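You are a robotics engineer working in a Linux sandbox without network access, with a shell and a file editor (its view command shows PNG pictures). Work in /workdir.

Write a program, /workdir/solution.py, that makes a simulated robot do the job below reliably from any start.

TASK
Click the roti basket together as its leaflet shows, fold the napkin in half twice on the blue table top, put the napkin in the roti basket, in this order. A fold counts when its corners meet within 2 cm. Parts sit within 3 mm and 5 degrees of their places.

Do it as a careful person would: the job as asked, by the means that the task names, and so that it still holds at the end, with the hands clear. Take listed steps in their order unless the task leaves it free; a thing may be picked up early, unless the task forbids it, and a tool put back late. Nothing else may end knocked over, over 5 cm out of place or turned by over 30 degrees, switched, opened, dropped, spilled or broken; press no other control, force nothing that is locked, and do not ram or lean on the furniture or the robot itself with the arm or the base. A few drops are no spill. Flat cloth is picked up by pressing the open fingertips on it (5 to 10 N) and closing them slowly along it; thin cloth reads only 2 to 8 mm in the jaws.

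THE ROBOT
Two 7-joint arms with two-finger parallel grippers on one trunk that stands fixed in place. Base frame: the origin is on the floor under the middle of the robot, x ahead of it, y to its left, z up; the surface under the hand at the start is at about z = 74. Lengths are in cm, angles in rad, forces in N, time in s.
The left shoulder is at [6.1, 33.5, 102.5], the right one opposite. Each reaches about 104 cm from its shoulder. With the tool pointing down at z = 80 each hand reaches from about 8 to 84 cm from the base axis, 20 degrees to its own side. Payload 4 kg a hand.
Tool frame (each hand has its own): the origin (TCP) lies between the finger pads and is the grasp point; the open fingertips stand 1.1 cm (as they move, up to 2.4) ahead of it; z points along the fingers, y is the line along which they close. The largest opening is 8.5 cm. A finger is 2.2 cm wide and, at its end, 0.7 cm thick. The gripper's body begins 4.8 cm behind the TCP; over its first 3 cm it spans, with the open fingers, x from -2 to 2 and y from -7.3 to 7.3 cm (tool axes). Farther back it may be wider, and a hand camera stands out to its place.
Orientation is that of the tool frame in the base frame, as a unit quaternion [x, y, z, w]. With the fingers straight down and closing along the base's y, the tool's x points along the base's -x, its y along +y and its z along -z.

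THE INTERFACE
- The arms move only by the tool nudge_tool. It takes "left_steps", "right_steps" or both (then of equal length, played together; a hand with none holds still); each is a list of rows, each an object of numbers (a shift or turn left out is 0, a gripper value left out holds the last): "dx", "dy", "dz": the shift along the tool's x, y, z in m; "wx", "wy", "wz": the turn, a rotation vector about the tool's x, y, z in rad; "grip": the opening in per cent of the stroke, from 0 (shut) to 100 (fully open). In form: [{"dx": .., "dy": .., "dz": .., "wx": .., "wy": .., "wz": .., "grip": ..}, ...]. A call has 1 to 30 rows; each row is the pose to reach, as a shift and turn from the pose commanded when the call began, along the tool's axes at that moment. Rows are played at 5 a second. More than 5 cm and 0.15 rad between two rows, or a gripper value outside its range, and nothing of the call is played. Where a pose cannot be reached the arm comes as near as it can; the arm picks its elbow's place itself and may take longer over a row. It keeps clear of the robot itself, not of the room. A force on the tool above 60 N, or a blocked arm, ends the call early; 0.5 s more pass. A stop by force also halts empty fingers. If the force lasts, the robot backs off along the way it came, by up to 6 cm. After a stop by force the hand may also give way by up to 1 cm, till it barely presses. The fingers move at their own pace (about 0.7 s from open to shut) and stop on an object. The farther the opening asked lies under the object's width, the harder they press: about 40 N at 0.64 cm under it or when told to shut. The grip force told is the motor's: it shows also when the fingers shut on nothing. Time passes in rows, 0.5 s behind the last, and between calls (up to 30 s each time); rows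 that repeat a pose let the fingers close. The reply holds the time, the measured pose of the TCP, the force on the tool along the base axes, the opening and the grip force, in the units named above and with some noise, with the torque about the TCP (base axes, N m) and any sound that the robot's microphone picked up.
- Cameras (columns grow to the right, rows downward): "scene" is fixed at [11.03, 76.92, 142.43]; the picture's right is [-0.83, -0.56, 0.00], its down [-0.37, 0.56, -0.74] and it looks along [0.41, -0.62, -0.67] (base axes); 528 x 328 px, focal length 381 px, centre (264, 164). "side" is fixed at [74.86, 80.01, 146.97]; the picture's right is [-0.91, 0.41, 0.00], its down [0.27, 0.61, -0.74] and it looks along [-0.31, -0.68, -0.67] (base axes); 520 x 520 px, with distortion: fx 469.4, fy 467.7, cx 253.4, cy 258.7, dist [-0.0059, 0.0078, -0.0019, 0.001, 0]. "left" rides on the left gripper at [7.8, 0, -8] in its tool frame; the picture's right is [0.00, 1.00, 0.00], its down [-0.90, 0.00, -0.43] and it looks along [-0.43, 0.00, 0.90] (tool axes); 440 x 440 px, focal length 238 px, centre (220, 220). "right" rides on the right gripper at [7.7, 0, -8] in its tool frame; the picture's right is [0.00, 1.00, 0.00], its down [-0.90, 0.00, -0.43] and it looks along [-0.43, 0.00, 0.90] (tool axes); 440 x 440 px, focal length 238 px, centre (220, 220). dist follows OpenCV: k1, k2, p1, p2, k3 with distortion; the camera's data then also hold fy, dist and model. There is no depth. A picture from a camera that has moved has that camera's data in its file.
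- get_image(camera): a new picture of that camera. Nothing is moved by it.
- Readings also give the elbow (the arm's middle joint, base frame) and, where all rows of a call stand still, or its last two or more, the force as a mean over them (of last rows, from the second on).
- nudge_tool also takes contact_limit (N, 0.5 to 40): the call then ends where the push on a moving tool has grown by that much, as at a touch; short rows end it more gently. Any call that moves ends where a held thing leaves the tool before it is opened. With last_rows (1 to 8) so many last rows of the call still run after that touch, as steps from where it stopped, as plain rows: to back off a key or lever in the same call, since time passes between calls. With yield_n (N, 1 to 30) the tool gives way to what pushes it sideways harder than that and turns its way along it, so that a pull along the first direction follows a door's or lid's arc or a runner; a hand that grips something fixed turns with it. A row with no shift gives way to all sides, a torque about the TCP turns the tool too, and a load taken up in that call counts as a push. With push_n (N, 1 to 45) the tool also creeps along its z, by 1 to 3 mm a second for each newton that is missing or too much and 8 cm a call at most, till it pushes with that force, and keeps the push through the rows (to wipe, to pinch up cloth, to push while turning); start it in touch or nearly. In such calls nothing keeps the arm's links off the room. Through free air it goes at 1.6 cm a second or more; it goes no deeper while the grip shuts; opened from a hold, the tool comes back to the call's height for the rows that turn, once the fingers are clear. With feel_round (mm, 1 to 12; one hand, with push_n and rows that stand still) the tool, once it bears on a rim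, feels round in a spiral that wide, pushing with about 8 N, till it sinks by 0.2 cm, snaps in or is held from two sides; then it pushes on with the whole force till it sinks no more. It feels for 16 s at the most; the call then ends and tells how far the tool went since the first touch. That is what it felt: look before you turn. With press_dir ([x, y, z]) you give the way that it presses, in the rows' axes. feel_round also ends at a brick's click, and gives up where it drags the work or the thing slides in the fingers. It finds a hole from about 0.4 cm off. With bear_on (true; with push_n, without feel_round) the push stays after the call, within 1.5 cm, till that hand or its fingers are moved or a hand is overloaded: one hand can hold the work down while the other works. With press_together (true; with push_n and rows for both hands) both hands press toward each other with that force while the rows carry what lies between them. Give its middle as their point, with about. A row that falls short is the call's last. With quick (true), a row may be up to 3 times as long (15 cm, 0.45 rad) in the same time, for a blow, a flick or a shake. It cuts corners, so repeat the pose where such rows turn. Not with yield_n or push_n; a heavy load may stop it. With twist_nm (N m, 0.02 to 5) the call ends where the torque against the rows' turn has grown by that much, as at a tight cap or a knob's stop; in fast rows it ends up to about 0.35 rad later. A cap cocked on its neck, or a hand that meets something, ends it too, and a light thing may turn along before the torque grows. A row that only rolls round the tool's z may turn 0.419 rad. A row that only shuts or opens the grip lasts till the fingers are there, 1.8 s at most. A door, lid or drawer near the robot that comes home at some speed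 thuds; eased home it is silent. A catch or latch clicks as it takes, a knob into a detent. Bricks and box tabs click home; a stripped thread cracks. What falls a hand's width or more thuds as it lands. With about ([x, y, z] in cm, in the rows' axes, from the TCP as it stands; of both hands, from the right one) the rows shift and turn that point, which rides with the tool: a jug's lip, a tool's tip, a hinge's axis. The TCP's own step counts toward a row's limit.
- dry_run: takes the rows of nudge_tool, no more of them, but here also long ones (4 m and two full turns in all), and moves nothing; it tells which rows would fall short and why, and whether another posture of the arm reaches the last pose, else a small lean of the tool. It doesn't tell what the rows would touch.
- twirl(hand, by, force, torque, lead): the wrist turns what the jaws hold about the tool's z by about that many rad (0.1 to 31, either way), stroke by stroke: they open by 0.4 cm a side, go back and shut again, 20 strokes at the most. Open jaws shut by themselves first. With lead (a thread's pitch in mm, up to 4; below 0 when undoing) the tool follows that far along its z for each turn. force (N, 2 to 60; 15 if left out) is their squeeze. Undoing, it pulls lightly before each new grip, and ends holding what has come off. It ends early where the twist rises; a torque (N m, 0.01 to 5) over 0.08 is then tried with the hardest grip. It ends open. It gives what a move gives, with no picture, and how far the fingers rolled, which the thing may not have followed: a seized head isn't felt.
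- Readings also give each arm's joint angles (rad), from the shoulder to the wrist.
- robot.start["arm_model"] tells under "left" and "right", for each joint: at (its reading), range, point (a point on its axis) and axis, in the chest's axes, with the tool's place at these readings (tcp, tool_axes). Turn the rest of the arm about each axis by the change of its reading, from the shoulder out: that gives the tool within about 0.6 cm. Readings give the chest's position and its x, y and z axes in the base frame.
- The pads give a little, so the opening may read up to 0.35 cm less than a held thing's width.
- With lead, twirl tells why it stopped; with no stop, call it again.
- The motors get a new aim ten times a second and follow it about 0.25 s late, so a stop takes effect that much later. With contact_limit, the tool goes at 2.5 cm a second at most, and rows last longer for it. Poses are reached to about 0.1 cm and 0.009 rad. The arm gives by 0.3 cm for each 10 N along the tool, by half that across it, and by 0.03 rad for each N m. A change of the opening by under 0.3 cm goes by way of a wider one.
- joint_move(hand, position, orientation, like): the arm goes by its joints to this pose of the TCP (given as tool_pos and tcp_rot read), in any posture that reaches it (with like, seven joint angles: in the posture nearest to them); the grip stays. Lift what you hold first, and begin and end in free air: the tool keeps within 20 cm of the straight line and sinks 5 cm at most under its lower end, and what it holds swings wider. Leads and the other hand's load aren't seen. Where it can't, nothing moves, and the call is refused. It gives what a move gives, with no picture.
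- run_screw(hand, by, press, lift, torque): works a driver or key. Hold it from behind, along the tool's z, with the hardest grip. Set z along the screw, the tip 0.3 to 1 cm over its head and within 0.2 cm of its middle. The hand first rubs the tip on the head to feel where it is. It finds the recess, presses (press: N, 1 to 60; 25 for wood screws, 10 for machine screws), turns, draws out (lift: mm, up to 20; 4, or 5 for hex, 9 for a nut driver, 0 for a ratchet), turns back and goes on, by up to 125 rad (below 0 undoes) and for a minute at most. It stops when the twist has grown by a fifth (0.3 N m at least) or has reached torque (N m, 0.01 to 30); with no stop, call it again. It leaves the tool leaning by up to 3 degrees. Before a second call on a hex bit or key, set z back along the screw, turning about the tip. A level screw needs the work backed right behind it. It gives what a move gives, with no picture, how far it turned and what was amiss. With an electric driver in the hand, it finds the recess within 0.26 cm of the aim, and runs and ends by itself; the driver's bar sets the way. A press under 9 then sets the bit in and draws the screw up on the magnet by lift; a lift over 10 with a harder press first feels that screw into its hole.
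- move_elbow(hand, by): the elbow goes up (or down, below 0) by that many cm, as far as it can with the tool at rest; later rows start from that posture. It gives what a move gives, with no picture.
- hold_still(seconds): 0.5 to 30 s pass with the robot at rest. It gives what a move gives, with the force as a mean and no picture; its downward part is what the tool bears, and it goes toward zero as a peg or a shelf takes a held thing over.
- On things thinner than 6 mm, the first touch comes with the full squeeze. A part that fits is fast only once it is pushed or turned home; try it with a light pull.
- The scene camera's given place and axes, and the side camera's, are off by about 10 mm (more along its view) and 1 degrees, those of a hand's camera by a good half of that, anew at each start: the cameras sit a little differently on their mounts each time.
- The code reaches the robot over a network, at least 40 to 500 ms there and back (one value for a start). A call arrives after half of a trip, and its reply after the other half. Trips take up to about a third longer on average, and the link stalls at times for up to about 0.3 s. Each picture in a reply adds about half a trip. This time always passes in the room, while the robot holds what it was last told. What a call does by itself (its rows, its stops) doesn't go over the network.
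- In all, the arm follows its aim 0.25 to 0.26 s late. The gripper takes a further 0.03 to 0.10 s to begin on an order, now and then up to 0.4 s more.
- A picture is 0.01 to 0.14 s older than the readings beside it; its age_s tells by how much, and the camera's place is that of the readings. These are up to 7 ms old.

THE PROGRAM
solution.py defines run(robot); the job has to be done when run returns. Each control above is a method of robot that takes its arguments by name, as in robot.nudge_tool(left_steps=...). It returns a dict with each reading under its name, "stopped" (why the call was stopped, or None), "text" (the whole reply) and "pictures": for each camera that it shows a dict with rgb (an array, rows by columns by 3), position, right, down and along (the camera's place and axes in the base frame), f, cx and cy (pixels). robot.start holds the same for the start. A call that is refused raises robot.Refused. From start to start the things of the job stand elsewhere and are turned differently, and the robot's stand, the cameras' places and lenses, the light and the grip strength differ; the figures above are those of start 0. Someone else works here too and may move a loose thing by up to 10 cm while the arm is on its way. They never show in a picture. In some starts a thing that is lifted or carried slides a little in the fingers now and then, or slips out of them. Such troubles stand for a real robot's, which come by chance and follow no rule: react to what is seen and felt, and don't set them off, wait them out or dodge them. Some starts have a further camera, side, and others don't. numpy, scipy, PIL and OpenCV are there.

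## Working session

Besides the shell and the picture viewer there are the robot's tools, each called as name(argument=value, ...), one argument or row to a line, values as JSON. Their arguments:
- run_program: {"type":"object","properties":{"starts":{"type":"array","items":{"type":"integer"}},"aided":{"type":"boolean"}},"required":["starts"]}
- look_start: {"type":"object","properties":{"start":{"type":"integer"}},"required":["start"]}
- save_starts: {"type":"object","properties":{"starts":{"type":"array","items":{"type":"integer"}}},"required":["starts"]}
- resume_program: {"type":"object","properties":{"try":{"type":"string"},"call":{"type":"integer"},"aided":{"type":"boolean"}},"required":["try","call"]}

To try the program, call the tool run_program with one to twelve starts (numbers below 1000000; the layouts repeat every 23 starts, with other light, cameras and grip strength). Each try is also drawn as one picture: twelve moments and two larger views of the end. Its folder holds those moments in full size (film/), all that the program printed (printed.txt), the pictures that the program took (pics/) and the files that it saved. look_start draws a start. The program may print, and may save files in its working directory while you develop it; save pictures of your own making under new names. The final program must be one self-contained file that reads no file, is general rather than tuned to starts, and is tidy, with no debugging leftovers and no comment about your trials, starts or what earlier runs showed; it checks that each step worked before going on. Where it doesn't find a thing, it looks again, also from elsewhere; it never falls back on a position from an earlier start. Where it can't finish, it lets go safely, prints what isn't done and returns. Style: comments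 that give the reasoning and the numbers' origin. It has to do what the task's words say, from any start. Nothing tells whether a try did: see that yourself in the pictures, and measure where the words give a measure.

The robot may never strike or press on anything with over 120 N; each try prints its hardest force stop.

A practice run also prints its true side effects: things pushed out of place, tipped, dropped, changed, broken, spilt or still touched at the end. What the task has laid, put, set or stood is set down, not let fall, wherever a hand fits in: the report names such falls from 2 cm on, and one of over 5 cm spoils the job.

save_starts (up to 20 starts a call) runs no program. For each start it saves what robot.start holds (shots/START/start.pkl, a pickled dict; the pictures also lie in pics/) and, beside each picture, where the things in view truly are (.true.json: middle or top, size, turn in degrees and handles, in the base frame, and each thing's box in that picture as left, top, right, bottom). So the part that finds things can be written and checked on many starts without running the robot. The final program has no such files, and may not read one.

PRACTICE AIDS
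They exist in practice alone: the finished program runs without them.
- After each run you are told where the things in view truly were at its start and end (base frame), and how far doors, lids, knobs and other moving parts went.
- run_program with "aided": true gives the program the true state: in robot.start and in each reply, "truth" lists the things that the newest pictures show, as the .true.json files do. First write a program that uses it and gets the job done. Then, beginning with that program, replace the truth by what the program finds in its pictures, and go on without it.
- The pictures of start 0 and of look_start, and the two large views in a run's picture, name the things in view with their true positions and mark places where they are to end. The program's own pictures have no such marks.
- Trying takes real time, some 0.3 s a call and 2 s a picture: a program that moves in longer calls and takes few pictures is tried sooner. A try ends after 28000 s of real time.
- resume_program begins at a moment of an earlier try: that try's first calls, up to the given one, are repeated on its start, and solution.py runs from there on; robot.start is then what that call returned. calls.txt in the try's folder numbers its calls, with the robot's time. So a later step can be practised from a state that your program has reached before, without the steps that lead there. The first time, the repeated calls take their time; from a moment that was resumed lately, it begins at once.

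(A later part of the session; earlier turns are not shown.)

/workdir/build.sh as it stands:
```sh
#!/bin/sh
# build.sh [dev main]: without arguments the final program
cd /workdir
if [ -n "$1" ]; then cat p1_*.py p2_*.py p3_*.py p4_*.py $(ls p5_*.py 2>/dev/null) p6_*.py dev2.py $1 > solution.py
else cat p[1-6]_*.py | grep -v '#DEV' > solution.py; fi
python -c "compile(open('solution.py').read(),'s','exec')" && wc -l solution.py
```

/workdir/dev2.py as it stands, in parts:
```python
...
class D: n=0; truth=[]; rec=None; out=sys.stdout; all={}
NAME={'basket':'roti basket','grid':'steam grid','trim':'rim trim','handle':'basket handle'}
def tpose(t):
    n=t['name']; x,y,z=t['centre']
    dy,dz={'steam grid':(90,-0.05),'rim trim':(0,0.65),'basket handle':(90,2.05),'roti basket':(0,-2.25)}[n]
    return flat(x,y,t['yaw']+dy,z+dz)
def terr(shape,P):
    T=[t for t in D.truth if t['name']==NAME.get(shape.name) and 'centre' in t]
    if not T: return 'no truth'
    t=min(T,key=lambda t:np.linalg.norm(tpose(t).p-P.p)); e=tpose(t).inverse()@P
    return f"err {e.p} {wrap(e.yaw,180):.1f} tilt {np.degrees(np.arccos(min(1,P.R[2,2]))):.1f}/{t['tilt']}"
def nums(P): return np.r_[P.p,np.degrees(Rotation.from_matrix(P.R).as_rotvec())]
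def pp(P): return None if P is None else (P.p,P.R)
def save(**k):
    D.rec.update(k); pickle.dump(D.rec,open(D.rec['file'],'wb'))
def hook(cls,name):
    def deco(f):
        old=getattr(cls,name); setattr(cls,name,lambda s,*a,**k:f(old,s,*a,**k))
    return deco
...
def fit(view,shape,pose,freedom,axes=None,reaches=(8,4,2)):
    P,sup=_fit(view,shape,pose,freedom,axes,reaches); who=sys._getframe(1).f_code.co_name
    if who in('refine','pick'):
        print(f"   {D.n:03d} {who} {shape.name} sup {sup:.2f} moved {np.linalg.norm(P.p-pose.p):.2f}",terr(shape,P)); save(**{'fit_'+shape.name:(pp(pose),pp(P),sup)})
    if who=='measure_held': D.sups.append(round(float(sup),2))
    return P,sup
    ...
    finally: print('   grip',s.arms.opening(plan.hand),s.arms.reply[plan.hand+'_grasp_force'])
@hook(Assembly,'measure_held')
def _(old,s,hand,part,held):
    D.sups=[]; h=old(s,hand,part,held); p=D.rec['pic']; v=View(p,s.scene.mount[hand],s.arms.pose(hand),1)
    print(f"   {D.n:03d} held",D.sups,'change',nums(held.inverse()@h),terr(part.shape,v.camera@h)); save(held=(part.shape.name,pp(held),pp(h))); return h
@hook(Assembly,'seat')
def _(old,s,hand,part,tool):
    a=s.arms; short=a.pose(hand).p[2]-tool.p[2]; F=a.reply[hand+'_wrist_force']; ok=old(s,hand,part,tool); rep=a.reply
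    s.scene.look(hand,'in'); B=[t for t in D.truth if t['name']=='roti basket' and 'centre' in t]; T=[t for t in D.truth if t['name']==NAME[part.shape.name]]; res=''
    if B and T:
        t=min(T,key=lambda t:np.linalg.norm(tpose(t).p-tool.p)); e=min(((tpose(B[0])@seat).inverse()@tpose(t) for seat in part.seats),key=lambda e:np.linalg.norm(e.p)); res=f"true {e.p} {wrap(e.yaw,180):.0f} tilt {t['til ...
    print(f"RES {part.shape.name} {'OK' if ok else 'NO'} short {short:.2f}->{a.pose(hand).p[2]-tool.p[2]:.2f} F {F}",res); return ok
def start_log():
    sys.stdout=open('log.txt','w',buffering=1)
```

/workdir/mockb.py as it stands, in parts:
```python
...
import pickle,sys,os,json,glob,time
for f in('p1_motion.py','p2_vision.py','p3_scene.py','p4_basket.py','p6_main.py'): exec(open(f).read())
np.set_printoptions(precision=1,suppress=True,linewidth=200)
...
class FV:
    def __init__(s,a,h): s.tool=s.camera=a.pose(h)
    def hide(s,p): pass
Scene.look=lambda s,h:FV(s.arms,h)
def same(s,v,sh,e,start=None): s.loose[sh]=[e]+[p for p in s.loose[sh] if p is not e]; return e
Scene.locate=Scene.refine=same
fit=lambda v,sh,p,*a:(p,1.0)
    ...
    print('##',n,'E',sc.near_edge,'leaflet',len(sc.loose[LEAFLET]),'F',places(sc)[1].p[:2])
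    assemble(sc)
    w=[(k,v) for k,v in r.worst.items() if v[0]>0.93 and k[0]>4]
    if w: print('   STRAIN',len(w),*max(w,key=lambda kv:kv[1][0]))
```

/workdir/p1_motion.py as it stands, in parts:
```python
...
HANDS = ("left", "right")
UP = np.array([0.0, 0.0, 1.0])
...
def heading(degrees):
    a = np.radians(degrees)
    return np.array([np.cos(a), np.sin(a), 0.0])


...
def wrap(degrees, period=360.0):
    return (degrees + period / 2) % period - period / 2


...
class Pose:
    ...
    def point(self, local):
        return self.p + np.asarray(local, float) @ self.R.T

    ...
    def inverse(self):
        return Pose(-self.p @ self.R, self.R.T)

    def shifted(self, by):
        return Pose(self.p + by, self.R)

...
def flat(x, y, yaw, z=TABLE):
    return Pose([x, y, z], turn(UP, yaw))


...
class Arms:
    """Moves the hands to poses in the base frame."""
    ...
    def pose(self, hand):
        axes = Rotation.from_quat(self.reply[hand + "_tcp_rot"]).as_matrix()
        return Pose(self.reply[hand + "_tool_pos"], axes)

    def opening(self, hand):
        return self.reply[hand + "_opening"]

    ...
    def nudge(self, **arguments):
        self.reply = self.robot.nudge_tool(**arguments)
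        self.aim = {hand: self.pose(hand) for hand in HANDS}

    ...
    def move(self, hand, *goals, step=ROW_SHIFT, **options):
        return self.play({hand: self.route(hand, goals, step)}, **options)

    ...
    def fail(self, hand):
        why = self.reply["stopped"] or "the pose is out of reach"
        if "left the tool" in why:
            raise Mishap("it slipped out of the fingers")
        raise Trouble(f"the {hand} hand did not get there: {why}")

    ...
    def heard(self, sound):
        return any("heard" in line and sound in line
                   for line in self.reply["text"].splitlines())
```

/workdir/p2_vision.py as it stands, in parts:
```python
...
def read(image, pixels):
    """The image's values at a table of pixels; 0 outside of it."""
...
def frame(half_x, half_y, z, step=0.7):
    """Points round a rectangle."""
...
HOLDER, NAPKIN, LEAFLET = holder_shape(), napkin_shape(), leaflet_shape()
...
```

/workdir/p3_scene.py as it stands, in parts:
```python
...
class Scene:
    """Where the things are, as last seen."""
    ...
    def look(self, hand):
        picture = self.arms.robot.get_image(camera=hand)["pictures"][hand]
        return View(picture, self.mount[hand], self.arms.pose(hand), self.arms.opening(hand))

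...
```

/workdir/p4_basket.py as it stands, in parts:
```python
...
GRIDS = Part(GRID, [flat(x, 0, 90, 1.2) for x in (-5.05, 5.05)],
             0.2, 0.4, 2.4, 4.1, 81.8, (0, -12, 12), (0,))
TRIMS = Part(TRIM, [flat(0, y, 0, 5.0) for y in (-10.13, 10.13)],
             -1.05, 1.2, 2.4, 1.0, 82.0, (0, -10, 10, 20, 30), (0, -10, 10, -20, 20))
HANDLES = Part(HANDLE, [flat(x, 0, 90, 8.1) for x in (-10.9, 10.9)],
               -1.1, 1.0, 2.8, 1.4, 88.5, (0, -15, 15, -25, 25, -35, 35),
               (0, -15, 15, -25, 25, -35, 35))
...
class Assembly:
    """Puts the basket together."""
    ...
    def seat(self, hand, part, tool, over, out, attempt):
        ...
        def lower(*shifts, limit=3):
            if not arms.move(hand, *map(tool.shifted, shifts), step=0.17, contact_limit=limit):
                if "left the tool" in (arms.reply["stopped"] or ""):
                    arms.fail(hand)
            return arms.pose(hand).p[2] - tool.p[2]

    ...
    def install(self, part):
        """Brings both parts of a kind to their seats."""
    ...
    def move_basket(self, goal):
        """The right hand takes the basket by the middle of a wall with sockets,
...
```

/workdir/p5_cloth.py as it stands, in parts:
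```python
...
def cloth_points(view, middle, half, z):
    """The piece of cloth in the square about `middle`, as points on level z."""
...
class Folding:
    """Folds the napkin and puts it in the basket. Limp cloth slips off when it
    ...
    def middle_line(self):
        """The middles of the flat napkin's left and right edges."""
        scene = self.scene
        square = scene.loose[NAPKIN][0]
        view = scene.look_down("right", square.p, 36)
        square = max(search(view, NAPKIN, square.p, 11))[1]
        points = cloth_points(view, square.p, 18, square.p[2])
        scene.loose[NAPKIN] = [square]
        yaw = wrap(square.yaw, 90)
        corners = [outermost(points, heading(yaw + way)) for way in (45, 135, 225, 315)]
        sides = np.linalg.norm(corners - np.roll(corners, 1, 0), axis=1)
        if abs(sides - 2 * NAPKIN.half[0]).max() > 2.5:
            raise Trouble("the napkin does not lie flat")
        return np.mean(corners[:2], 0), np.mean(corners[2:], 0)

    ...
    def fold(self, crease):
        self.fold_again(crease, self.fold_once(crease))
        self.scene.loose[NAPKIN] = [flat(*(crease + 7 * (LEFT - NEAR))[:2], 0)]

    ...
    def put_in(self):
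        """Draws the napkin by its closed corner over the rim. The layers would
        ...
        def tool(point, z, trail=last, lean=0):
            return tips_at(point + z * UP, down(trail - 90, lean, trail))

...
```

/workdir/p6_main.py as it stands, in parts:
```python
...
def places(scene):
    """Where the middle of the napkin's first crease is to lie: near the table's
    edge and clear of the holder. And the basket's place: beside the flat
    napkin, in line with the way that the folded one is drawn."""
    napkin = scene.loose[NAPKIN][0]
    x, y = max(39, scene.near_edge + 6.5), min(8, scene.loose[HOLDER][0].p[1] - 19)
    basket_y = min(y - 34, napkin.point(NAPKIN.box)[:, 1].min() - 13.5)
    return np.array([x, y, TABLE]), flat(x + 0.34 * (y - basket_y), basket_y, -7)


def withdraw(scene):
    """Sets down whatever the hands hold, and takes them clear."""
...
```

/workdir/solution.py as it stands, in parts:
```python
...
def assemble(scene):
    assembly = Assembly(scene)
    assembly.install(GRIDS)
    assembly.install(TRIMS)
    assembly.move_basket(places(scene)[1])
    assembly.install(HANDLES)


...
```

```bash
cd /workdir && sed -i 's/square = max(search(view, NAPKIN, square.p, 11))\[1\]/square = search(view, NAPKIN, square.p, 11)[0][1]/' p5_cloth.py && python - <<'E'
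s=open('dev2.py').read()
a=s.index("@hook(Assembly,'measure_held')")
s=s[:a]+'''@hook(Assembly,'measure_held')
def _(old,s,view,part,guesses,margin):
    D.sups=[]; h=old(s,view,part,guesses,margin)
    print(f"   {D.n:03d} held",D.sups,'change',nums(guesses[-1].inverse()@h),terr(part.shape,view.camera@h)); save(held=(part.shape.name,pp(guesses[-1]),pp(h))); return h
def seat_err(s,hand,part,tool):
    s.scene.look(hand,'in'); B=[t for t in D.truth if t['name']=='roti basket' and 'centre' in t]; T=[t for t in D.truth if t['name']==NAME[part.shape.name]]
    if B and T:
        t=min(T,key=lambda t:np.linalg.norm(tpose(t).p-tool.p)); e=min(((tpose(B[0])@seat).inverse()@tpose(t) for seat in part.seats),key=lambda e:np.linalg.norm(e.p)); return f"true {e.p} {wrap(e.yaw,180):.0f} tilt {t['tilt']}"
    return ''
@hook(Assembly,'seat')
def _(old,s,hand,part,tool,over,out,attempt):
    a=s.arms; ok=(globals().get('SEAT') or (lambda o,*x:o(*x)))(old,s,hand,part,tool,over,out,attempt); F=a.reply[hand+'_wrist_force']
    print(f"RES {part.shape.name} #{attempt} {'OK' if ok else 'NO'} short {a.pose(hand).p[2]-tool.p[2]:.2f} F {F}",seat_err(s,hand,part,tool)); return ok
def nap(s,tag,cam='scene'):
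    r=s.arms.robot.get_image(camera=cam); D.n+=1; cv2.imwrite(f"{D.n:03d}_{tag}.png",r['pictures'][cam]['rgb'][...,::-1])
    t=[t for t in r.get('truth') or [] if t['name']=='napkin']
    if t:
        c=np.array(t[0]['own_corners']); print('NAP',tag,r['t'],c.tolist(),'top',t[0].get('top_z'),'d',np.array([np.linalg.norm(c[i]-c[j]) for i,j in((0,3),(1,2),(0,1),(2,3),(0,2),(1,3))]),'op',[s.arms.opening(h) for h in HANDS]); return c
@hook(Folding,'middle_line')
def _(old,s):
    l,r=old(s); c=np.array([t for t in D.truth if t['name']=='napkin'][0]['own_corners']) if D.truth else None
    print('== napkin',l,r,'' if c is None else f"err {l-(c[0]+c[3])/2} {r-(c[1]+c[2])/2}"); return l,r
@hook(Folding,'pinch')
def _(old,s,tools,*a):
    try: old(s,tools,*a)
    finally: nap(s,'pinch')
@hook(Folding,'fold_once')
def _(old,s,*a): r=old(s,*a); nap(s,'fold1'); return r
@hook(Folding,'fold_again')
def _(old,s,*a): old(s,*a); nap(s,'fold2')
@hook(Folding,'carry')
def _(old,s,paths):
    try: old(s,paths)
    finally: nap(s,'carry')
def start_log():
    sys.stdout=open('log.txt','w',buffering=1); D.start=int(os.getcwd().split('start')[-1].split('_')[0])
'''
s=s.replace("if who in('refine','pick'):","if who in('refine','pick','confirm'):")
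open('dev2.py','w').write(s)
E
cat > m1.py <<'E'
D.k=0
def SEAT(old,s,hand,part,tool,over,out,attempt):
    if part is GRIDS: return old(s,hand,part,tool,over,out,attempt)
    a=s.arms; rng=np.random.default_rng(D.start*100+D.n)
    if attempt==0: D.k+=1
    v=(D.start+D.k)%3; off=np.zeros(3)
    if attempt==0: off=0.25*heading(rng.uniform(0,360)) if part is HANDLES else 0.2*out*rng.choice([-1,1])
    T=tool.shifted(off); sh=lambda:a.pose(hand).p[2]-tool.p[2]; pd=(-UP@tool.R).tolist()
    a.move(hand,T.shifted(over-0.2*UP),T.shifted(-0.1*UP),step=0.17,contact_limit=3); s0=sh(); snap=a.heard('snap')
    print(f"EXP {part.shape.name} v{v} off {off.round(2)} touch {s0:.2f} snap {snap}",seat_err(s,hand,part,tool) if not snap and s0>0.4 else '')
    if snap: return True
    if s0>0.4:
        if v==0: a.move(hand,T.shifted(-0.1*UP),step=0.12,contact_limit=8)
        if v==1: a.nudge(**{hand+'_steps':[{}]*6},push_n=6,yield_n=1,press_dir=pd)
        if v==2: a.nudge(**{hand+'_steps':[{}]*4},push_n=10,feel_round=3,press_dir=pd)
        print(f"EXP   -> {sh():.2f} lateral {(a.pose(hand).p-T.p)[:2]} turn {nums(T.inverse()@a.pose(hand))[3:]} snap {a.heard('snap')} F {a.reply[hand+'_wrist_force']}",a.reply['stopped'],[l for l in a.reply['text'].split('\n') if 'felt' in l or 'feel' in l or 'sank' in l])
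        if 'left the tool' in (a.reply['stopped'] or ''): a.fail(hand)
    for force in (8,14):
        if a.heard('snap') or not -0.4<sh()<0.4: break
        a.nudge(**{hand+'_steps':[{}]*5},push_n=force,press_dir=pd)
    return a.heard('snap')
def run(robot):
    start_log(); scene=Scene(Arms(robot)); A,F=Assembly(scene),Folding(scene)
    for st in (scene.first_look,lambda:A.install(GRIDS),lambda:A.install(TRIMS),lambda:A.move_basket(places(scene)[1]),lambda:A.install(HANDLES),lambda:(F.fold(places(scene)[0]),F.put_in())):
        try: st()
        except Exception as e:
            traceback.print_exc(file=sys.stdout); print('FAIL',e)
            try: withdraw(scene)
            except Exception: traceback.print_exc(file=sys.stdout)
    withdraw(scene); nap(F,'end'); print('DONE',scene.arms.reply['t'])
E
python - <<'E'
s=open('/workdir/mockb.py').read()
s=s.replace("'p4_basket.py','p6_main.py'","'p4_basket.py','p5_cloth.py','p6_main.py'")
s=s.replace("def hide(s,p): pass","def hide(s,*p): pass")
s=s.replace("Scene.locate=Scene.refine=same","Scene.locate=Scene.refine=Scene.confirm=same\nAssembly.close_on=lambda *a:None\nFolding.check_hold=lambda *a:None\nsearch=lambda v,sh,p,h:[(1,sc.loose[NAPKIN][0])]\ndef cloth_points(v,m,half,z): return flat(m[0],m[1],0,z).point(frame(*[15.2 if half==18 else 7]*2,0,0.1))")
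s=s.replace("    assemble(sc)\n","    A,F=Assembly(sc),Folding(sc); A.install(GRIDS); A.install(TRIMS); A.move_basket(places(sc)[1]); A.install(HANDLES); n0=r.n; F.fold(places(sc)[0]); F.put_in(); print('   cloth',[(k[0]-n0,k[1][0],float(v[0]),v[1].round().tolist(),v[2].round().tolist()) for k,v in r.worst.items() if k[0]>n0 and v[0]>0.9])\n")
open('/workdir/mockb.py','w').write(s)
E
time python mockb.py $(seq 0 22) 2>&1 | grep '^##\|cloth\|STRAIN\|Error\|Trouble\|line\|cost  [3-9]\|cost [1-9]' | cut -c1-260
```

```text
## 0 E 35.2 leaflet 1 F [ 55.3 -31.9]
   cloth []
   STRAIN 1 (55, 'right') (np.float64(0.97), array([ 74.8, -32.1,  91. ]), array([71.8, 91.4, 78.1]))
## 1 E 35.2 leaflet 1 F [ 56.6 -42.4]
   cloth []
## 2 E 35.2 leaflet 1 F [ 53.6 -27.1]
   cloth []
## 3 E 40.2 leaflet 1 F [ 58.3 -26. ]
   cloth [(9, 'r', 1.0, [68.0, -4.0, 94.0], [72.0, 94.0, 115.0])]
   STRAIN 1 (133, 'right') (np.float64(1.0), array([67.7, -4.1, 93.5]), array([ 72. ,  94.2, 115.4]))
## 4 E 30.200000000000003 leaflet 1 F [ 53.7 -36.9]
   cloth []
## 5 E 30.200000000000003 leaflet 1 F [ 50.6 -26. ]
   cloth []
## 6 E 40.2 leaflet 0 F [ 58.3 -26. ]
  trim   right cost  3.59 at [ 78.6 -22.8]  103 lean x  5 y 22 cam  107->  30 to [ 70.2 -40.   75.3]   30 STOP 2.1s
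   cloth [(9, 'r', 0.98, [68.0, -4.0, 94.0], [72.0, 94.0, 115.0])]
   STRAIN 1 (133, 'right') (np.float64(0.98), array([67.7, -4.1, 93.5]), array([ 71.9,  93.9, 115.5]))
## 7 E 35.2 leaflet 1 F [ 56.1 -34.5]
   cloth []
## 8 E 35.2 leaflet 1 F [ 56.6 -35.9]
   cloth []
## 9 E 40.2 leaflet 1 F [ 61.4 -36.9]
   cloth []
## 10 E 25.200000000000003 leaflet 1 F [ 52.6 -31.9]
   cloth []
## 11 E 35.2 leaflet 1 F [ 55.8 -40. ]
   cloth []
## 12 E 30.200000000000003 leaflet 1 F [ 53.7 -36.9]
   cloth []
## 13 E 40.2 leaflet 1 F [ 61.4 -41.9]
   cloth []
## 14 E 35.2 leaflet 0 F [ 55.3 -31.9]
   cloth []
## 15 E 30.200000000000003 leaflet 0 F [ 51.9 -30.1]
   cloth []
## 16 E 35.2 leaflet 0 F [ 55.4 -32.4]
   cloth []
## 17 E 40.2 leaflet 0 F [ 61.4 -36.9]
   cloth []
## 18 E 25.200000000000003 leaflet 1 F [ 53.7 -36.9]
   cloth []
## 19 E 35.2 leaflet 1 F [ 56.4 -36.9]
   cloth []
## 20 E 25.200000000000003 leaflet 1 F [ 50.9 -26.9]
   cloth []
## 21 E 25.200000000000003 leaflet 1 F [ 53.7 -36.9]
   cloth []
## 22 E 35.2 leaflet 1 F [ 55.3 -31.9]
   cloth []
real	1m24.722s
user	1m22.695s
sys	0m0.250s
```

```bash
cd /workdir && python - <<'E'
s=open('p6_main.py').read()
s=s.replace("""    x, y = max(39, scene.near_edge + 6.5), min(8, scene.loose[HOLDER][0].p[1] - 19)
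""","""    x = max(39, scene.near_edge + 6.5)
    y = min(8 - 0.8 * (x - 39), scene.loose[HOLDER][0].p[1] - 19)
""")
open('p6_main.py','w').write(s)
E
sh build.sh m1.py
```

```text
1717 solution.py
```

run_program(
  starts=[0,1,2,3,4,5,8,9,10,13,18,19],
  aided=true,
)

```text
start 0: the program crashed; ended at 476 s after 237 calls; force stops 0; side effects: none; picture: runs/037_start0/film.png
truly, at the start (base frame, cm): roti basket middle [57.6, -37.9, 76.2], turned -93.0 degrees; steam grid middle [49.2, 22.5, 74.8], turned 91.0 degrees; steam grid middle [48.7, 42.1, 74.8], turned 159.0 degrees; basket handle middle [68.0, 33.8, 77.2], turned -90.0 degrees; rim trim middle [43.7, -29.8, 74.6], turned -89.0 degrees; basket handle middle [68.0, 26.8, 77.2], turned -90.0 degrees; rim trim middle [74.8, -32.1, 74.6], turned -77.0 degrees; napkin middle [57.6, -2.8, 74.0], its own corners [[41.2, 12.2, 74.1], [42.6, -18.0, 74.1], [73.0, -17.3, 74.2], [71.6, 13.0, 74.1]], 100% lying open; blue table top top [70.0, -6.7, 74.0], turned -90.0 degrees; roti basket top [57.6, -37.9, 75.2], turned -93.0 degrees; roti basket leaflet middle [86.2, 4.4, 87.3], turned -90.0 degrees
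truly, at the end (base frame, cm): roti basket middle [54.4, -32.6, 76.2], turned -7.0 degrees; steam grid middle [49.3, -31.9, 75.2], turned 174.0 degrees; steam grid middle [59.5, -33.1, 75.2], turned 173.0 degrees; basket handle middle [43.6, -31.4, 80.0], turned 173.0 degrees; rim trim middle [53.2, -42.7, 78.3], turned -7.0 degrees; basket handle middle [65.2, -33.9, 80.0], turned 174.0 degrees; rim trim middle [55.6, -22.5, 78.3], turned -7.0 degrees; napkin middle [57.2, -2.9, 74.1], its own corners [[41.6, 11.6, 74.1], [43.8, -18.3, 74.1], [71.9, -16.8, 74.2], [69.3, 13.2, 74.1]], 96% lying open; blue table top top [70.0, -6.7, 74.0], turned -90.0 degrees; roti basket top [54.4, -32.6, 75.2], turned -7.0 degrees
Traceback (most recent call last):
  File "solution.py", line 1717, in run
    withdraw(scene); nap(F,'end'); print('DONE',scene.arms.reply['t'])
                     ~~~^^^^^^^^^
  File "solution.py", line 1669, in nap
    c=np.array(t[0]['own_corners']); print('NAP',tag,r['t'],c.tolist(),'top',t[0].get('top_z'),'d',np.array([np.linalg.norm(c[i]-c[j]) for i,j in((0,3),(1,2),(0,1),(2,3),(0,2),(1,3))]),'op',[s.arms.opening(h) for h in HANDS]); return c
                                                     ~^^^^^
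KeyError: 't'

start 1: the program crashed; ended at 448 s after 244 calls; force stops 0; side effects: none; picture: runs/037_start1/film.png
truly, at the start (base frame, cm): roti basket middle [55.7, -45.5, 76.2], turned -86.0 degrees; steam grid middle [56.5, 8.5, 74.8], turned -94.0 degrees; steam grid middle [48.8, 29.5, 74.8], turned -136.0 degrees; basket handle middle [68.0, 23.8, 77.2], turned -90.0 degrees; rim trim middle [38.9, -45.9, 74.6], turned -111.0 degrees; basket handle middle [68.0, 16.8, 77.2], turned -90.0 degrees; rim trim middle [77.6, -49.4, 74.6], turned 145.0 degrees; napkin middle [63.9, -13.4, 74.1], its own corners [[47.5, 1.4, 74.1], [49.2, -28.7, 74.1], [78.6, -27.5, 75.8], [77.8, 2.4, 74.2]], 100% lying open; blue table top top [70.0, -16.7, 74.0], turned -90.0 degrees; roti basket top [55.7, -45.5, 75.2], turned -86.0 degrees
truly, at the end (base frame, cm): roti basket middle [55.7, -43.4, 76.2], turned -8.0 degrees; steam grid middle [60.9, -44.1, 75.2], turned -8.0 degrees; steam grid middle [50.8, -42.5, 75.2], turned -8.0 degrees; basket handle middle [66.5, -44.9, 80.0], turned 172.0 degrees; rim trim middle [54.3, -53.4, 78.3], turned -8.0 degrees; basket handle middle [44.9, -41.9, 80.0], turned 173.0 degrees; rim trim middle [57.1, -33.3, 78.3], turned 172.0 degrees; napkin middle [63.9, -13.5, 74.1], its own corners [[48.4, 1.1, 74.1], [50.3, -28.8, 74.1], [78.3, -27.6, 74.2], [76.7, 2.1, 74.1]], 95% lying open; blue table top top [70.0, -16.7, 74.0], turned -90.0 degrees; roti basket top [55.7, -43.4, 75.2], turned -8.0 degrees
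Traceback (most recent call last):
  File "solution.py", line 1717, in run
    withdraw(scene); nap(F,'end'); print('DONE',scene.arms.reply['t'])
                     ~~~^^^^^^^^^
  File "solution.py", line 1669, in nap
    c=np.array(t[0]['own_corners']); print('NAP',tag,r['t'],c.tolist(),'top',t[0].get('top_z'),'d',np.array([np.linalg.norm(c[i]-c[j]) for i,j in((0,3),(1,2),(0,1),(2,3),(0,2),(1,3))]),'op',[s.arms.opening(h) for h in HANDS]); return c
                                                     ~^^^^^
KeyError: 't'

start 2: the program crashed; ended at 409 s after 228 calls; force stops 0; side effects: none; picture: runs/037_start2/film.png
truly, at the start (base frame, cm): roti basket middle [55.9, -33.5, 76.2], turned 85.0 degrees; steam grid middle [48.7, 18.9, 74.8], turned -91.0 degrees; steam grid middle [49.5, 39.0, 74.8], turned 68.0 degrees; basket handle middle [68.0, 33.8, 77.2], turned -90.0 degrees; rim trim middle [40.6, -25.5, 74.6], turned -97.0 degrees; basket handle middle [68.0, 26.8, 77.2], turned -90.0 degrees; rim trim middle [85.8, -35.1, 74.6], turned -177.0 degrees; napkin middle [56.3, 2.1, 74.1], its own corners [[39.9, 16.9, 74.9], [41.4, -13.2, 74.1], [71.7, -12.3, 74.2], [70.2, 17.9, 74.1]], 100% lying open; blue table top top [70.0, -6.7, 74.0], turned -90.0 degrees; roti basket top [55.9, -33.5, 75.2], turned 85.0 degrees
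truly, at the end (base frame, cm): roti basket middle [53.2, -28.5, 76.2], turned 173.0 degrees; steam grid middle [48.1, -27.9, 75.2], turned -7.0 degrees; steam grid middle [58.3, -29.1, 75.2], turned -7.0 degrees; basket handle middle [42.4, -27.2, 80.0], turned 173.0 degrees; rim trim middle [52.0, -38.6, 78.3], turned -7.0 degrees; basket handle middle [64.0, -29.8, 80.0], turned 174.0 degrees; rim trim middle [54.4, -18.4, 78.3], turned -7.0 degrees; napkin middle [56.2, 2.5, 74.2], its own corners [[43.2, 18.3, 74.1], [42.3, -11.5, 74.1], [70.7, -11.3, 74.2], [66.0, 18.4, 74.1]], 88% lying open; blue table top top [70.0, -6.7, 74.0], turned -90.0 degrees; roti basket top [53.2, -28.5, 75.2], turned 173.0 degrees
Traceback (most recent call last):
  File "solution.py", line 1717, in run
    withdraw(scene); nap(F,'end'); print('DONE',scene.arms.reply['t'])
                     ~~~^^^^^^^^^
  File "solution.py", line 1669, in nap
    c=np.array(t[0]['own_corners']); print('NAP',tag,r['t'],c.tolist(),'top',t[0].get('top_z'),'d',np.array([np.linalg.norm(c[i]-c[j]) for i,j in((0,3),(1,2),(0,1),(2,3),(0,2),(1,3))]),'op',[s.arms.opening(h) for h in HANDS]); return c
                                                     ~^^^^^
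KeyError: 't'

start 3: the program crashed; ended at 534 s after 261 calls; force stops 0; side effects: none; picture: runs/037_start3/film.png
truly, at the start (base frame, cm): roti basket middle [63.3, -31.2, 76.2], turned -106.0 degrees; steam grid middle [55.1, 31.2, 74.8], turned 95.0 degrees; steam grid middle [50.6, 54.0, 74.8], turned 153.0 degrees; basket handle middle [73.0, 43.8, 77.2], turned -90.0 degrees; rim trim middle [45.1, -14.4, 74.6], turned -97.0 degrees; basket handle middle [73.0, 36.8, 77.2], turned -90.0 degrees; rim trim middle [82.1, -18.1, 74.6], turned -76.0 degrees; napkin middle [62.6, 7.2, 74.0], its own corners [[46.2, 22.2, 74.1], [47.6, -8.0, 74.1], [78.0, -7.3, 74.2], [76.6, 23.0, 74.1]], 100% lying open; blue table top top [75.0, 3.3, 74.0], turned -90.0 degrees; roti basket top [63.3, -31.2, 75.2], turned -106.0 degrees
truly, at the end (base frame, cm): roti basket middle [57.7, -31.5, 76.2], turned 173.0 degrees; steam grid middle [52.7, -30.9, 75.2], turned -7.0 degrees; steam grid middle [62.6, -31.9, 75.2], turned -7.0 degrees; basket handle middle [46.8, -30.2, 80.0], turned 173.0 degrees; rim trim middle [56.5, -41.6, 78.3], turned 173.0 degrees; basket handle middle [68.5, -32.8, 80.0], turned 173.0 degrees; rim trim middle [58.9, -21.4, 78.3], turned 173.0 degrees; napkin middle [62.4, 7.1, 74.1], its own corners [[47.0, 21.8, 74.1], [48.6, -8.1, 74.1], [77.0, -7.1, 74.2], [75.2, 22.8, 74.1]], 97% lying open; blue table top top [75.0, 3.3, 74.0], turned -90.0 degrees; roti basket top [57.7, -31.5, 75.2], turned 173.0 degrees
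Traceback (most recent call last):
  File "solution.py", line 1717, in run
    withdraw(scene); nap(F,'end'); print('DONE',scene.arms.reply['t'])
                     ~~~^^^^^^^^^
  File "solution.py", line 1669, in nap
    c=np.array(t[0]['own_corners']); print('NAP',tag,r['t'],c.tolist(),'top',t[0].get('top_z'),'d',np.array([np.linalg.norm(c[i]-c[j]) for i,j in((0,3),(1,2),(0,1),(2,3),(0,2),(1,3))]),'op',[s.arms.opening(h) for h in HANDS]); return c
                                                     ~^^^^^
KeyError: 't'

start 4: the program crashed; ended at 473 s after 300 calls; force stops 0; side effects: none; picture: runs/037_start4/film.png
truly, at the start (base frame, cm): roti basket middle [50.1, -39.2, 76.2], turned -90.0 degrees; steam grid middle [46.2, 17.3, 74.8], turned -70.0 degrees; steam grid middle [45.3, 33.1, 74.8], turned 93.0 degrees; basket handle middle [63.0, 28.7, 77.2], turned -90.0 degrees; rim trim middle [36.3, -37.0, 74.6], turned 87.0 degrees; basket handle middle [63.0, 21.8, 77.2], turned -90.0 degrees; rim trim middle [66.6, -32.6, 74.6], turned -75.0 degrees; napkin middle [52.6, -7.8, 74.0], its own corners [[36.3, 7.2, 74.1], [37.6, -23.1, 74.1], [68.0, -22.3, 74.2], [66.6, 7.9, 74.1]], 100% lying open; blue table top top [65.0, -11.7, 74.0], turned -90.0 degrees; roti basket top [50.1, -39.2, 75.2], turned -90.0 degrees; roti basket leaflet middle [86.1, -7.0, 87.3], turned -94.0 degrees
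truly, at the end (base frame, cm): roti basket middle [53.7, -37.2, 76.2], turned -7.0 degrees; steam grid middle [58.8, -37.7, 75.2], turned -7.0 degrees; steam grid middle [48.6, -36.4, 75.2], turned 173.0 degrees; basket handle middle [63.0, 28.7, 77.2], turned -90.0 degrees; rim trim middle [54.9, -27.1, 78.3], turned 173.0 degrees; basket handle middle [64.5, -38.2, 81.2], turned 174.0 degrees; rim trim middle [52.5, -47.3, 78.3], turned -7.0 degrees; napkin middle [52.3, -8.0, 74.1], its own corners [[36.7, 6.6, 74.1], [38.8, -23.3, 74.1], [66.9, -22.0, 74.2], [64.8, 8.0, 74.1]], 97% lying open; blue table top top [65.0, -11.7, 74.0], turned -90.0 degrees; roti basket top [53.7, -37.2, 75.2], turned -7.0 degrees
Traceback (most recent call last):
  File "solution.py", line 1717, in run
    withdraw(scene); nap(F,'end'); print('DONE',scene.arms.reply['t'])
                     ~~~^^^^^^^^^
  File "solution.py", line 1669, in nap
    c=np.array(t[0]['own_corners']); print('NAP',tag,r['t'],c.tolist(),'top',t[0].get('top_z'),'d',np.array([np.linalg.norm(c[i]-c[j]) for i,j in((0,3),(1,2),(0,1),(2,3),(0,2),(1,3))]),'op',[s.arms.opening(h) for h in HANDS]); return c
                                                     ~^^^^^
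KeyError: 't'

start 5: the program crashed; ended at 319 s after 178 calls; force stops 0; side effects: none; picture: runs/037_start5/film.png
truly, at the start (base frame, cm): roti basket middle [50.5, -26.1, 76.2], turned -97.0 degrees; steam grid middle [44.1, 32.6, 74.8], turned -93.0 degrees; steam grid middle [46.0, 51.4, 74.8], turned 115.0 degrees; basket handle middle [63.0, 43.8, 77.2], turned -90.0 degrees; rim trim middle [33.7, -25.5, 74.6], turned -94.0 degrees; basket handle middle [63.0, 36.8, 77.2], turned -90.0 degrees; rim trim middle [73.1, -18.4, 74.6], turned 63.0 degrees; napkin middle [52.6, 7.2, 74.0], its own corners [[36.2, 22.2, 74.1], [37.6, -8.0, 74.1], [68.0, -7.3, 74.2], [66.6, 23.0, 74.1]], 100% lying open; blue table top top [65.0, 3.3, 74.0], turned -90.0 degrees; roti basket top [50.5, -26.1, 75.2], turned -97.0 degrees; roti basket leaflet middle [83.1, 13.9, 87.3], turned -92.0 degrees
truly, at the end (base frame, cm): roti basket middle [50.5, -26.0, 76.2], turned 173.0 degrees; steam grid middle [55.6, -26.5, 75.2], turned -7.0 degrees; steam grid middle [45.4, -25.5, 75.2], turned -7.0 degrees; basket handle middle [63.0, 43.8, 77.2], turned -90.0 degrees; rim trim middle [49.3, -36.1, 78.3], turned 173.0 degrees; basket handle middle [65.2, 9.9, 74.7], turned 65.0 degrees; rim trim middle [51.7, -15.9, 78.3], turned -7.0 degrees; napkin middle [52.6, 7.2, 74.0], its own corners [[36.2, 22.2, 74.1], [37.6, -8.0, 74.1], [68.0, -7.2, 74.2], [66.6, 23.0, 74.1]], 100% lying open; blue table top top [65.0, 3.3, 74.0], turned -90.0 degrees; roti basket top [50.5, -26.0, 75.2], turned 173.0 degrees
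Traceback (most recent call last):
  File "solution.py", line 1717, in run
    withdraw(scene); nap(F,'end'); print('DONE',scene.arms.reply['t'])
                     ~~~^^^^^^^^^
  File "solution.py", line 1669, in nap
    c=np.array(t[0]['own_corners']); print('NAP',tag,r['t'],c.tolist(),'top',t[0].get('top_z'),'d',np.array([np.linalg.norm(c[i]-c[j]) for i,j in((0,3),(1,2),(0,1),(2,3),(0,2),(1,3))]),'op',[s.arms.opening(h) for h in HANDS]); return c
                                                     ~^^^^^
KeyError: 't'

start 8: the program crashed; ended at 457 s after 263 calls; force stops 0; side effects: none; picture: runs/037_start8/film.png
truly, at the start (base frame, cm): roti basket middle [55.3, -37.9, 76.2], turned -90.0 degrees; steam grid middle [51.8, 19.1, 74.8], turned -90.0 degrees; steam grid middle [46.5, 36.4, 74.8], turned -9.0 degrees; basket handle middle [68.0, 33.7, 77.2], turned -90.0 degrees; rim trim middle [39.8, -34.9, 74.6], turned 95.0 degrees; basket handle middle [68.0, 26.8, 77.2], turned -90.0 degrees; rim trim middle [81.1, -35.7, 74.6], turned 75.0 degrees; napkin middle [56.2, -6.4, 74.0], its own corners [[39.5, 8.2, 74.1], [41.7, -22.0, 74.1], [72.0, -20.4, 74.2], [69.8, 9.8, 74.1]], 100% lying open; blue table top top [70.0, -6.7, 74.0], turned -90.0 degrees; roti basket top [55.3, -37.9, 75.2], turned -90.0 degrees; roti basket leaflet middle [87.4, -4.2, 87.3], turned -87.0 degrees
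truly, at the end (base frame, cm): roti basket middle [56.0, -35.3, 76.2], turned -7.0 degrees; steam grid middle [61.1, -35.9, 75.2], turned -8.0 degrees; steam grid middle [51.0, -34.4, 75.2], turned -8.0 degrees; basket handle middle [45.2, -33.9, 80.0], turned 173.0 degrees; rim trim middle [57.4, -25.2, 78.3], turned 173.0 degrees; basket handle middle [66.8, -36.7, 80.0], turned 173.0 degrees; rim trim middle [54.7, -45.4, 78.3], turned 172.0 degrees; napkin middle [55.9, -6.5, 74.1], its own corners [[40.0, 7.7, 74.1], [42.7, -22.2, 74.1], [70.8, -20.3, 74.2], [68.2, 9.6, 74.1]], 96% lying open; blue table top top [70.0, -6.7, 74.0], turned -90.0 degrees; roti basket top [56.0, -35.3, 75.2], turned -7.0 degrees
Traceback (most recent call last):
  File "solution.py", line 1717, in run
    withdraw(scene); nap(F,'end'); print('DONE',scene.arms.reply['t'])
                     ~~~^^^^^^^^^
  File "solution.py", line 1669, in nap
    c=np.array(t[0]['own_corners']); print('NAP',tag,r['t'],c.tolist(),'top',t[0].get('top_z'),'d',np.array([np.linalg.norm(c[i]-c[j]) for i,j in((0,3),(1,2),(0,1),(2,3),(0,2),(1,3))]),'op',[s.arms.opening(h) for h in HANDS]); return c
                                                     ~^^^^^
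KeyError: 't'

start 9: the program crashed; ended at 424 s after 238 calls; force stops 0; side effects: none; picture: runs/037_start9/film.png
truly, at the start (base frame, cm): roti basket middle [65.6, -40.2, 76.2], turned -69.0 degrees; steam grid middle [55.5, 14.2, 74.8], turned -90.0 degrees; steam grid middle [56.9, 32.6, 74.8], turned -33.0 degrees; basket handle middle [73.0, 28.8, 77.2], turned -90.0 degrees; rim trim middle [45.9, -37.3, 74.6], turned -79.0 degrees; basket handle middle [73.0, 21.8, 77.2], turned -90.0 degrees; rim trim middle [81.3, -12.4, 74.6], turned 81.0 degrees; napkin middle [62.6, -7.8, 74.0], its own corners [[46.3, 7.2, 74.1], [47.6, -23.0, 74.1], [78.0, -22.3, 74.2], [76.6, 8.0, 74.1]], 100% lying open; blue table top top [75.0, -11.7, 74.0], turned -90.0 degrees; roti basket top [65.6, -40.2, 75.2], turned -69.0 degrees
truly, at the end (base frame, cm): roti basket middle [58.9, -36.7, 76.2], turned -8.0 degrees; steam grid middle [64.1, -37.5, 75.2], turned -8.0 degrees; steam grid middle [53.9, -36.0, 75.2], turned -8.0 degrees; basket handle middle [48.1, -35.2, 80.0], turned 173.0 degrees; rim trim middle [57.6, -46.7, 78.3], turned -7.0 degrees; basket handle middle [69.8, -38.1, 80.0], turned 173.0 degrees; rim trim middle [60.3, -26.6, 78.3], turned -8.0 degrees; napkin middle [62.4, -8.0, 74.1], its own corners [[46.8, 6.7, 74.1], [48.9, -23.2, 74.1], [76.7, -22.4, 74.2], [75.5, 7.6, 74.1]], 96% lying open; blue table top top [75.0, -11.7, 74.0], turned -90.0 degrees; roti basket top [58.9, -36.7, 75.2], turned -8.0 degrees
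Traceback (most recent call last):
  File "solution.py", line 1717, in run
    withdraw(scene); nap(F,'end'); print('DONE',scene.arms.reply['t'])
                     ~~~^^^^^^^^^
  File "solution.py", line 1669, in nap
    c=np.array(t[0]['own_corners']); print('NAP',tag,r['t'],c.tolist(),'top',t[0].get('top_z'),'d',np.array([np.linalg.norm(c[i]-c[j]) for i,j in((0,3),(1,2),(0,1),(2,3),(0,2),(1,3))]),'op',[s.arms.opening(h) for h in HANDS]); return c
                                                     ~^^^^^
KeyError: 't'

start 10: the program crashed; ended at 451 s after 224 calls; force stops 0; side effects: none; picture: runs/037_start10/film.png
truly, at the start (base frame, cm): roti basket middle [48.5, -32.1, 76.2], turned 89.0 degrees; steam grid middle [37.8, 23.8, 74.8], turned 72.0 degrees; steam grid middle [41.8, 43.4, 74.8], turned -140.0 degrees; basket handle middle [58.0, 33.8, 77.2], turned -90.0 degrees; rim trim middle [29.6, -37.1, 74.6], turned 109.0 degrees; basket handle middle [58.0, 26.8, 77.2], turned -90.0 degrees; rim trim middle [64.4, -38.9, 74.6], turned 78.0 degrees; napkin middle [47.6, -2.8, 74.0], its own corners [[31.2, 12.2, 74.1], [32.6, -18.0, 74.1], [63.0, -17.3, 74.2], [61.6, 13.0, 74.1]], 100% lying open; blue table top top [60.0, -6.7, 74.0], turned -90.0 degrees; roti basket top [48.5, -32.1, 75.2], turned 89.0 degrees; roti basket leaflet middle [76.1, -2.8, 87.3], turned -90.0 degrees
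truly, at the end (base frame, cm): roti basket middle [52.7, -32.2, 76.2], turned 173.0 degrees; steam grid middle [57.9, -32.8, 75.2], turned 173.0 degrees; steam grid middle [47.5, -31.5, 75.2], turned -7.0 degrees; basket handle middle [41.9, -30.9, 80.0], turned 174.0 degrees; rim trim middle [51.5, -42.3, 78.3], turned 174.0 degrees; basket handle middle [63.5, -33.5, 80.0], turned 173.0 degrees; rim trim middle [53.9, -22.1, 78.3], turned 173.0 degrees; napkin middle [47.5, -2.9, 74.1], its own corners [[32.0, 11.8, 74.1], [33.8, -18.1, 74.1], [61.9, -17.1, 74.2], [60.3, 12.8, 74.1]], 96% lying open; blue table top top [60.0, -6.7, 74.0], turned -90.0 degrees; roti basket top [52.7, -32.2, 75.2], turned 173.0 degrees
Traceback (most recent call last):
  File "solution.py", line 1717, in run
    withdraw(scene); nap(F,'end'); print('DONE',scene.arms.reply['t'])
                     ~~~^^^^^^^^^
  File "solution.py", line 1669, in nap
    c=np.array(t[0]['own_corners']); print('NAP',tag,r['t'],c.tolist(),'top',t[0].get('top_z'),'d',np.array([np.linalg.norm(c[i]-c[j]) for i,j in((0,3),(1,2),(0,1),(2,3),(0,2),(1,3))]),'op',[s.arms.opening(h) for h in HANDS]); return c
                                                     ~^^^^^
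KeyError: 't'

start 13: the program crashed; ended at 512 s after 255 calls; force stops 0; side effects: none; picture: runs/037_start13/film.png
truly, at the start (base frame, cm): roti basket middle [61.6, -43.2, 76.2], turned -90.0 degrees; steam grid middle [53.5, 12.7, 74.8], turned 65.0 degrees; steam grid middle [59.5, 35.1, 74.8], turned -88.0 degrees; basket handle middle [73.0, 23.8, 77.2], turned -90.0 degrees; rim trim middle [44.2, -43.7, 74.6], turned -81.0 degrees; basket handle middle [73.0, 16.8, 77.2], turned -90.0 degrees; rim trim middle [85.9, -35.1, 74.6], turned -85.0 degrees; napkin middle [62.6, -12.8, 74.0], its own corners [[46.3, 2.2, 74.1], [47.6, -28.0, 74.1], [78.0, -27.3, 74.2], [76.6, 3.0, 74.1]], 100% lying open; blue table top top [75.0, -16.7, 74.0], turned -90.0 degrees; roti basket top [61.6, -43.2, 75.2], turned -90.0 degrees
truly, at the end (base frame, cm): roti basket middle [60.5, -42.3, 76.2], turned -7.0 degrees; steam grid middle [65.7, -42.9, 75.2], turned 173.0 degrees; steam grid middle [55.4, -41.6, 75.2], turned -7.0 degrees; basket handle middle [71.4, -43.7, 80.0], turned 173.0 degrees; rim trim middle [59.3, -52.4, 78.3], turned -7.0 degrees; basket handle middle [49.7, -40.9, 80.0], turned -8.0 degrees; rim trim middle [61.8, -32.2, 78.3], turned -7.0 degrees; napkin middle [62.1, -13.1, 74.2], its own corners [[47.1, 2.1, 74.1], [48.5, -28.1, 74.1], [75.7, -28.0, 74.2], [75.5, 2.1, 74.1]], 95% lying open; blue table top top [75.0, -16.7, 74.0], turned -90.0 degrees; roti basket top [60.5, -42.3, 75.2], turned -7.0 degrees
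Traceback (most recent call last):
  File "solution.py", line 1717, in run
    withdraw(scene); nap(F,'end'); print('DONE',scene.arms.reply['t'])
                     ~~~^^^^^^^^^
  File "solution.py", line 1669, in nap
    c=np.array(t[0]['own_corners']); print('NAP',tag,r['t'],c.tolist(),'top',t[0].get('top_z'),'d',np.array([np.linalg.norm(c[i]-c[j]) for i,j in((0,3),(1,2),(0,1),(2,3),(0,2),(1,3))]),'op',[s.arms.opening(h) for h in HANDS]); return c
                                                     ~^^^^^
KeyError: 't'

start 18: the program crashed; ended at 368 s after 223 calls; force stops 0; side effects: none; picture: runs/037_start18/film.png
truly, at the start (base frame, cm): roti basket middle [49.6, -45.3, 76.2], turned -8.0 degrees; steam grid middle [56.3, 13.6, 74.8], turned 91.0 degrees; steam grid middle [38.7, 33.2, 74.8], turned -67.0 degrees; basket handle middle [58.0, 28.7, 77.2], turned -90.0 degrees; rim trim middle [31.9, -39.0, 74.6], turned 79.0 degrees; basket handle middle [58.0, 21.8, 77.2], turned -90.0 degrees; rim trim middle [69.2, -44.2, 74.6], turned -96.0 degrees; napkin middle [47.6, -7.8, 74.0], its own corners [[31.3, 7.2, 74.1], [32.6, -23.1, 74.1], [63.0, -22.3, 74.2], [61.6, 7.9, 74.1]], 100% lying open; blue table top top [60.0, -11.7, 74.0], turned -90.0 degrees; roti basket top [49.6, -45.3, 75.2], turned -8.0 degrees; roti basket leaflet middle [80.6, -5.7, 87.3], turned -87.0 degrees
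truly, at the end (base frame, cm): roti basket middle [53.9, -37.4, 76.2], turned -7.0 degrees; steam grid middle [59.0, -38.1, 75.2], turned -7.0 degrees; steam grid middle [48.7, -36.7, 75.2], turned 173.0 degrees; basket handle middle [64.7, -38.7, 80.0], turned 173.0 degrees; rim trim middle [55.1, -27.3, 78.3], turned 173.0 degrees; basket handle middle [43.1, -36.1, 80.0], turned -7.0 degrees; rim trim middle [52.7, -47.5, 78.3], turned -7.0 degrees; napkin middle [47.3, -8.0, 74.1], its own corners [[32.0, 6.8, 74.1], [33.4, -23.0, 74.1], [61.7, -22.3, 74.2], [60.2, 7.7, 74.1]], 96% lying open; blue table top top [60.0, -11.7, 74.0], turned -90.0 degrees; roti basket top [53.9, -37.4, 75.2], turned -7.0 degrees
Traceback (most recent call last):
  File "solution.py", line 1717, in run
    withdraw(scene); nap(F,'end'); print('DONE',scene.arms.reply['t'])
                     ~~~^^^^^^^^^
  File "solution.py", line 1669, in nap
    c=np.array(t[0]['own_corners']); print('NAP',tag,r['t'],c.tolist(),'top',t[0].get('top_z'),'d',np.array([np.linalg.norm(c[i]-c[j]) for i,j in((0,3),(1,2),(0,1),(2,3),(0,2),(1,3))]),'op',[s.arms.opening(h) for h in HANDS]); return c
                                                     ~^^^^^
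KeyError: 't'

start 19: the program crashed; ended at 392 s after 240 calls; force stops 0; side effects: none; picture: runs/037_start19/film.png
truly, at the start (base frame, cm): roti basket middle [57.4, -40.6, 76.2], turned -91.0 degrees; steam grid middle [47.0, 16.4, 74.8], turned -97.0 degrees; steam grid middle [53.0, 35.0, 74.8], turned 16.0 degrees; basket handle middle [68.0, 28.7, 77.2], turned -90.0 degrees; rim trim middle [42.7, -36.6, 74.6], turned -90.0 degrees; basket handle middle [68.0, 21.8, 77.2], turned -90.0 degrees; rim trim middle [58.7, -25.5, 74.6], turned -7.0 degrees; napkin middle [57.6, -7.8, 74.0], its own corners [[41.3, 7.2, 74.1], [42.6, -23.1, 74.1], [73.0, -22.3, 74.2], [71.6, 7.9, 74.1]], 100% lying open; blue table top top [70.0, -11.7, 74.0], turned -90.0 degrees; roti basket top [57.4, -40.6, 75.2], turned -91.0 degrees; roti basket leaflet middle [85.8, -3.3, 87.3], turned -96.0 degrees
truly, at the end (base frame, cm): roti basket middle [55.9, -36.5, 76.2], turned -6.0 degrees; steam grid middle [60.9, -36.9, 75.2], turned -6.0 degrees; steam grid middle [50.8, -35.9, 75.2], turned 174.0 degrees; basket handle middle [45.0, -35.4, 80.0], turned 175.0 degrees; rim trim middle [56.8, -26.4, 78.3], turned -5.0 degrees; basket handle middle [66.7, -37.5, 80.0], turned 175.0 degrees; rim trim middle [54.9, -46.6, 78.3], turned -6.0 degrees; napkin middle [57.4, -7.9, 74.1], its own corners [[42.0, 6.9, 74.1], [43.5, -23.1, 74.1], [72.1, -22.2, 74.2], [70.4, 7.7, 74.1]], 97% lying open; blue table top top [70.0, -11.7, 74.0], turned -90.0 degrees; roti basket top [55.9, -36.5, 75.2], turned -6.0 degrees
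Traceback (most recent call last):
  File "solution.py", line 1717, in run
    withdraw(scene); nap(F,'end'); print('DONE',scene.arms.reply['t'])
                     ~~~^^^^^^^^^
  File "solution.py", line 1669, in nap
    c=np.array(t[0]['own_corners']); print('NAP',tag,r['t'],c.tolist(),'top',t[0].get('top_z'),'d',np.array([np.linalg.norm(c[i]-c[j]) for i,j in((0,3),(1,2),(0,1),(2,3),(0,2),(1,3))]),'op',[s.arms.opening(h) for h in HANDS]); return c
                                                     ~^^^^^
KeyError: 't'
```

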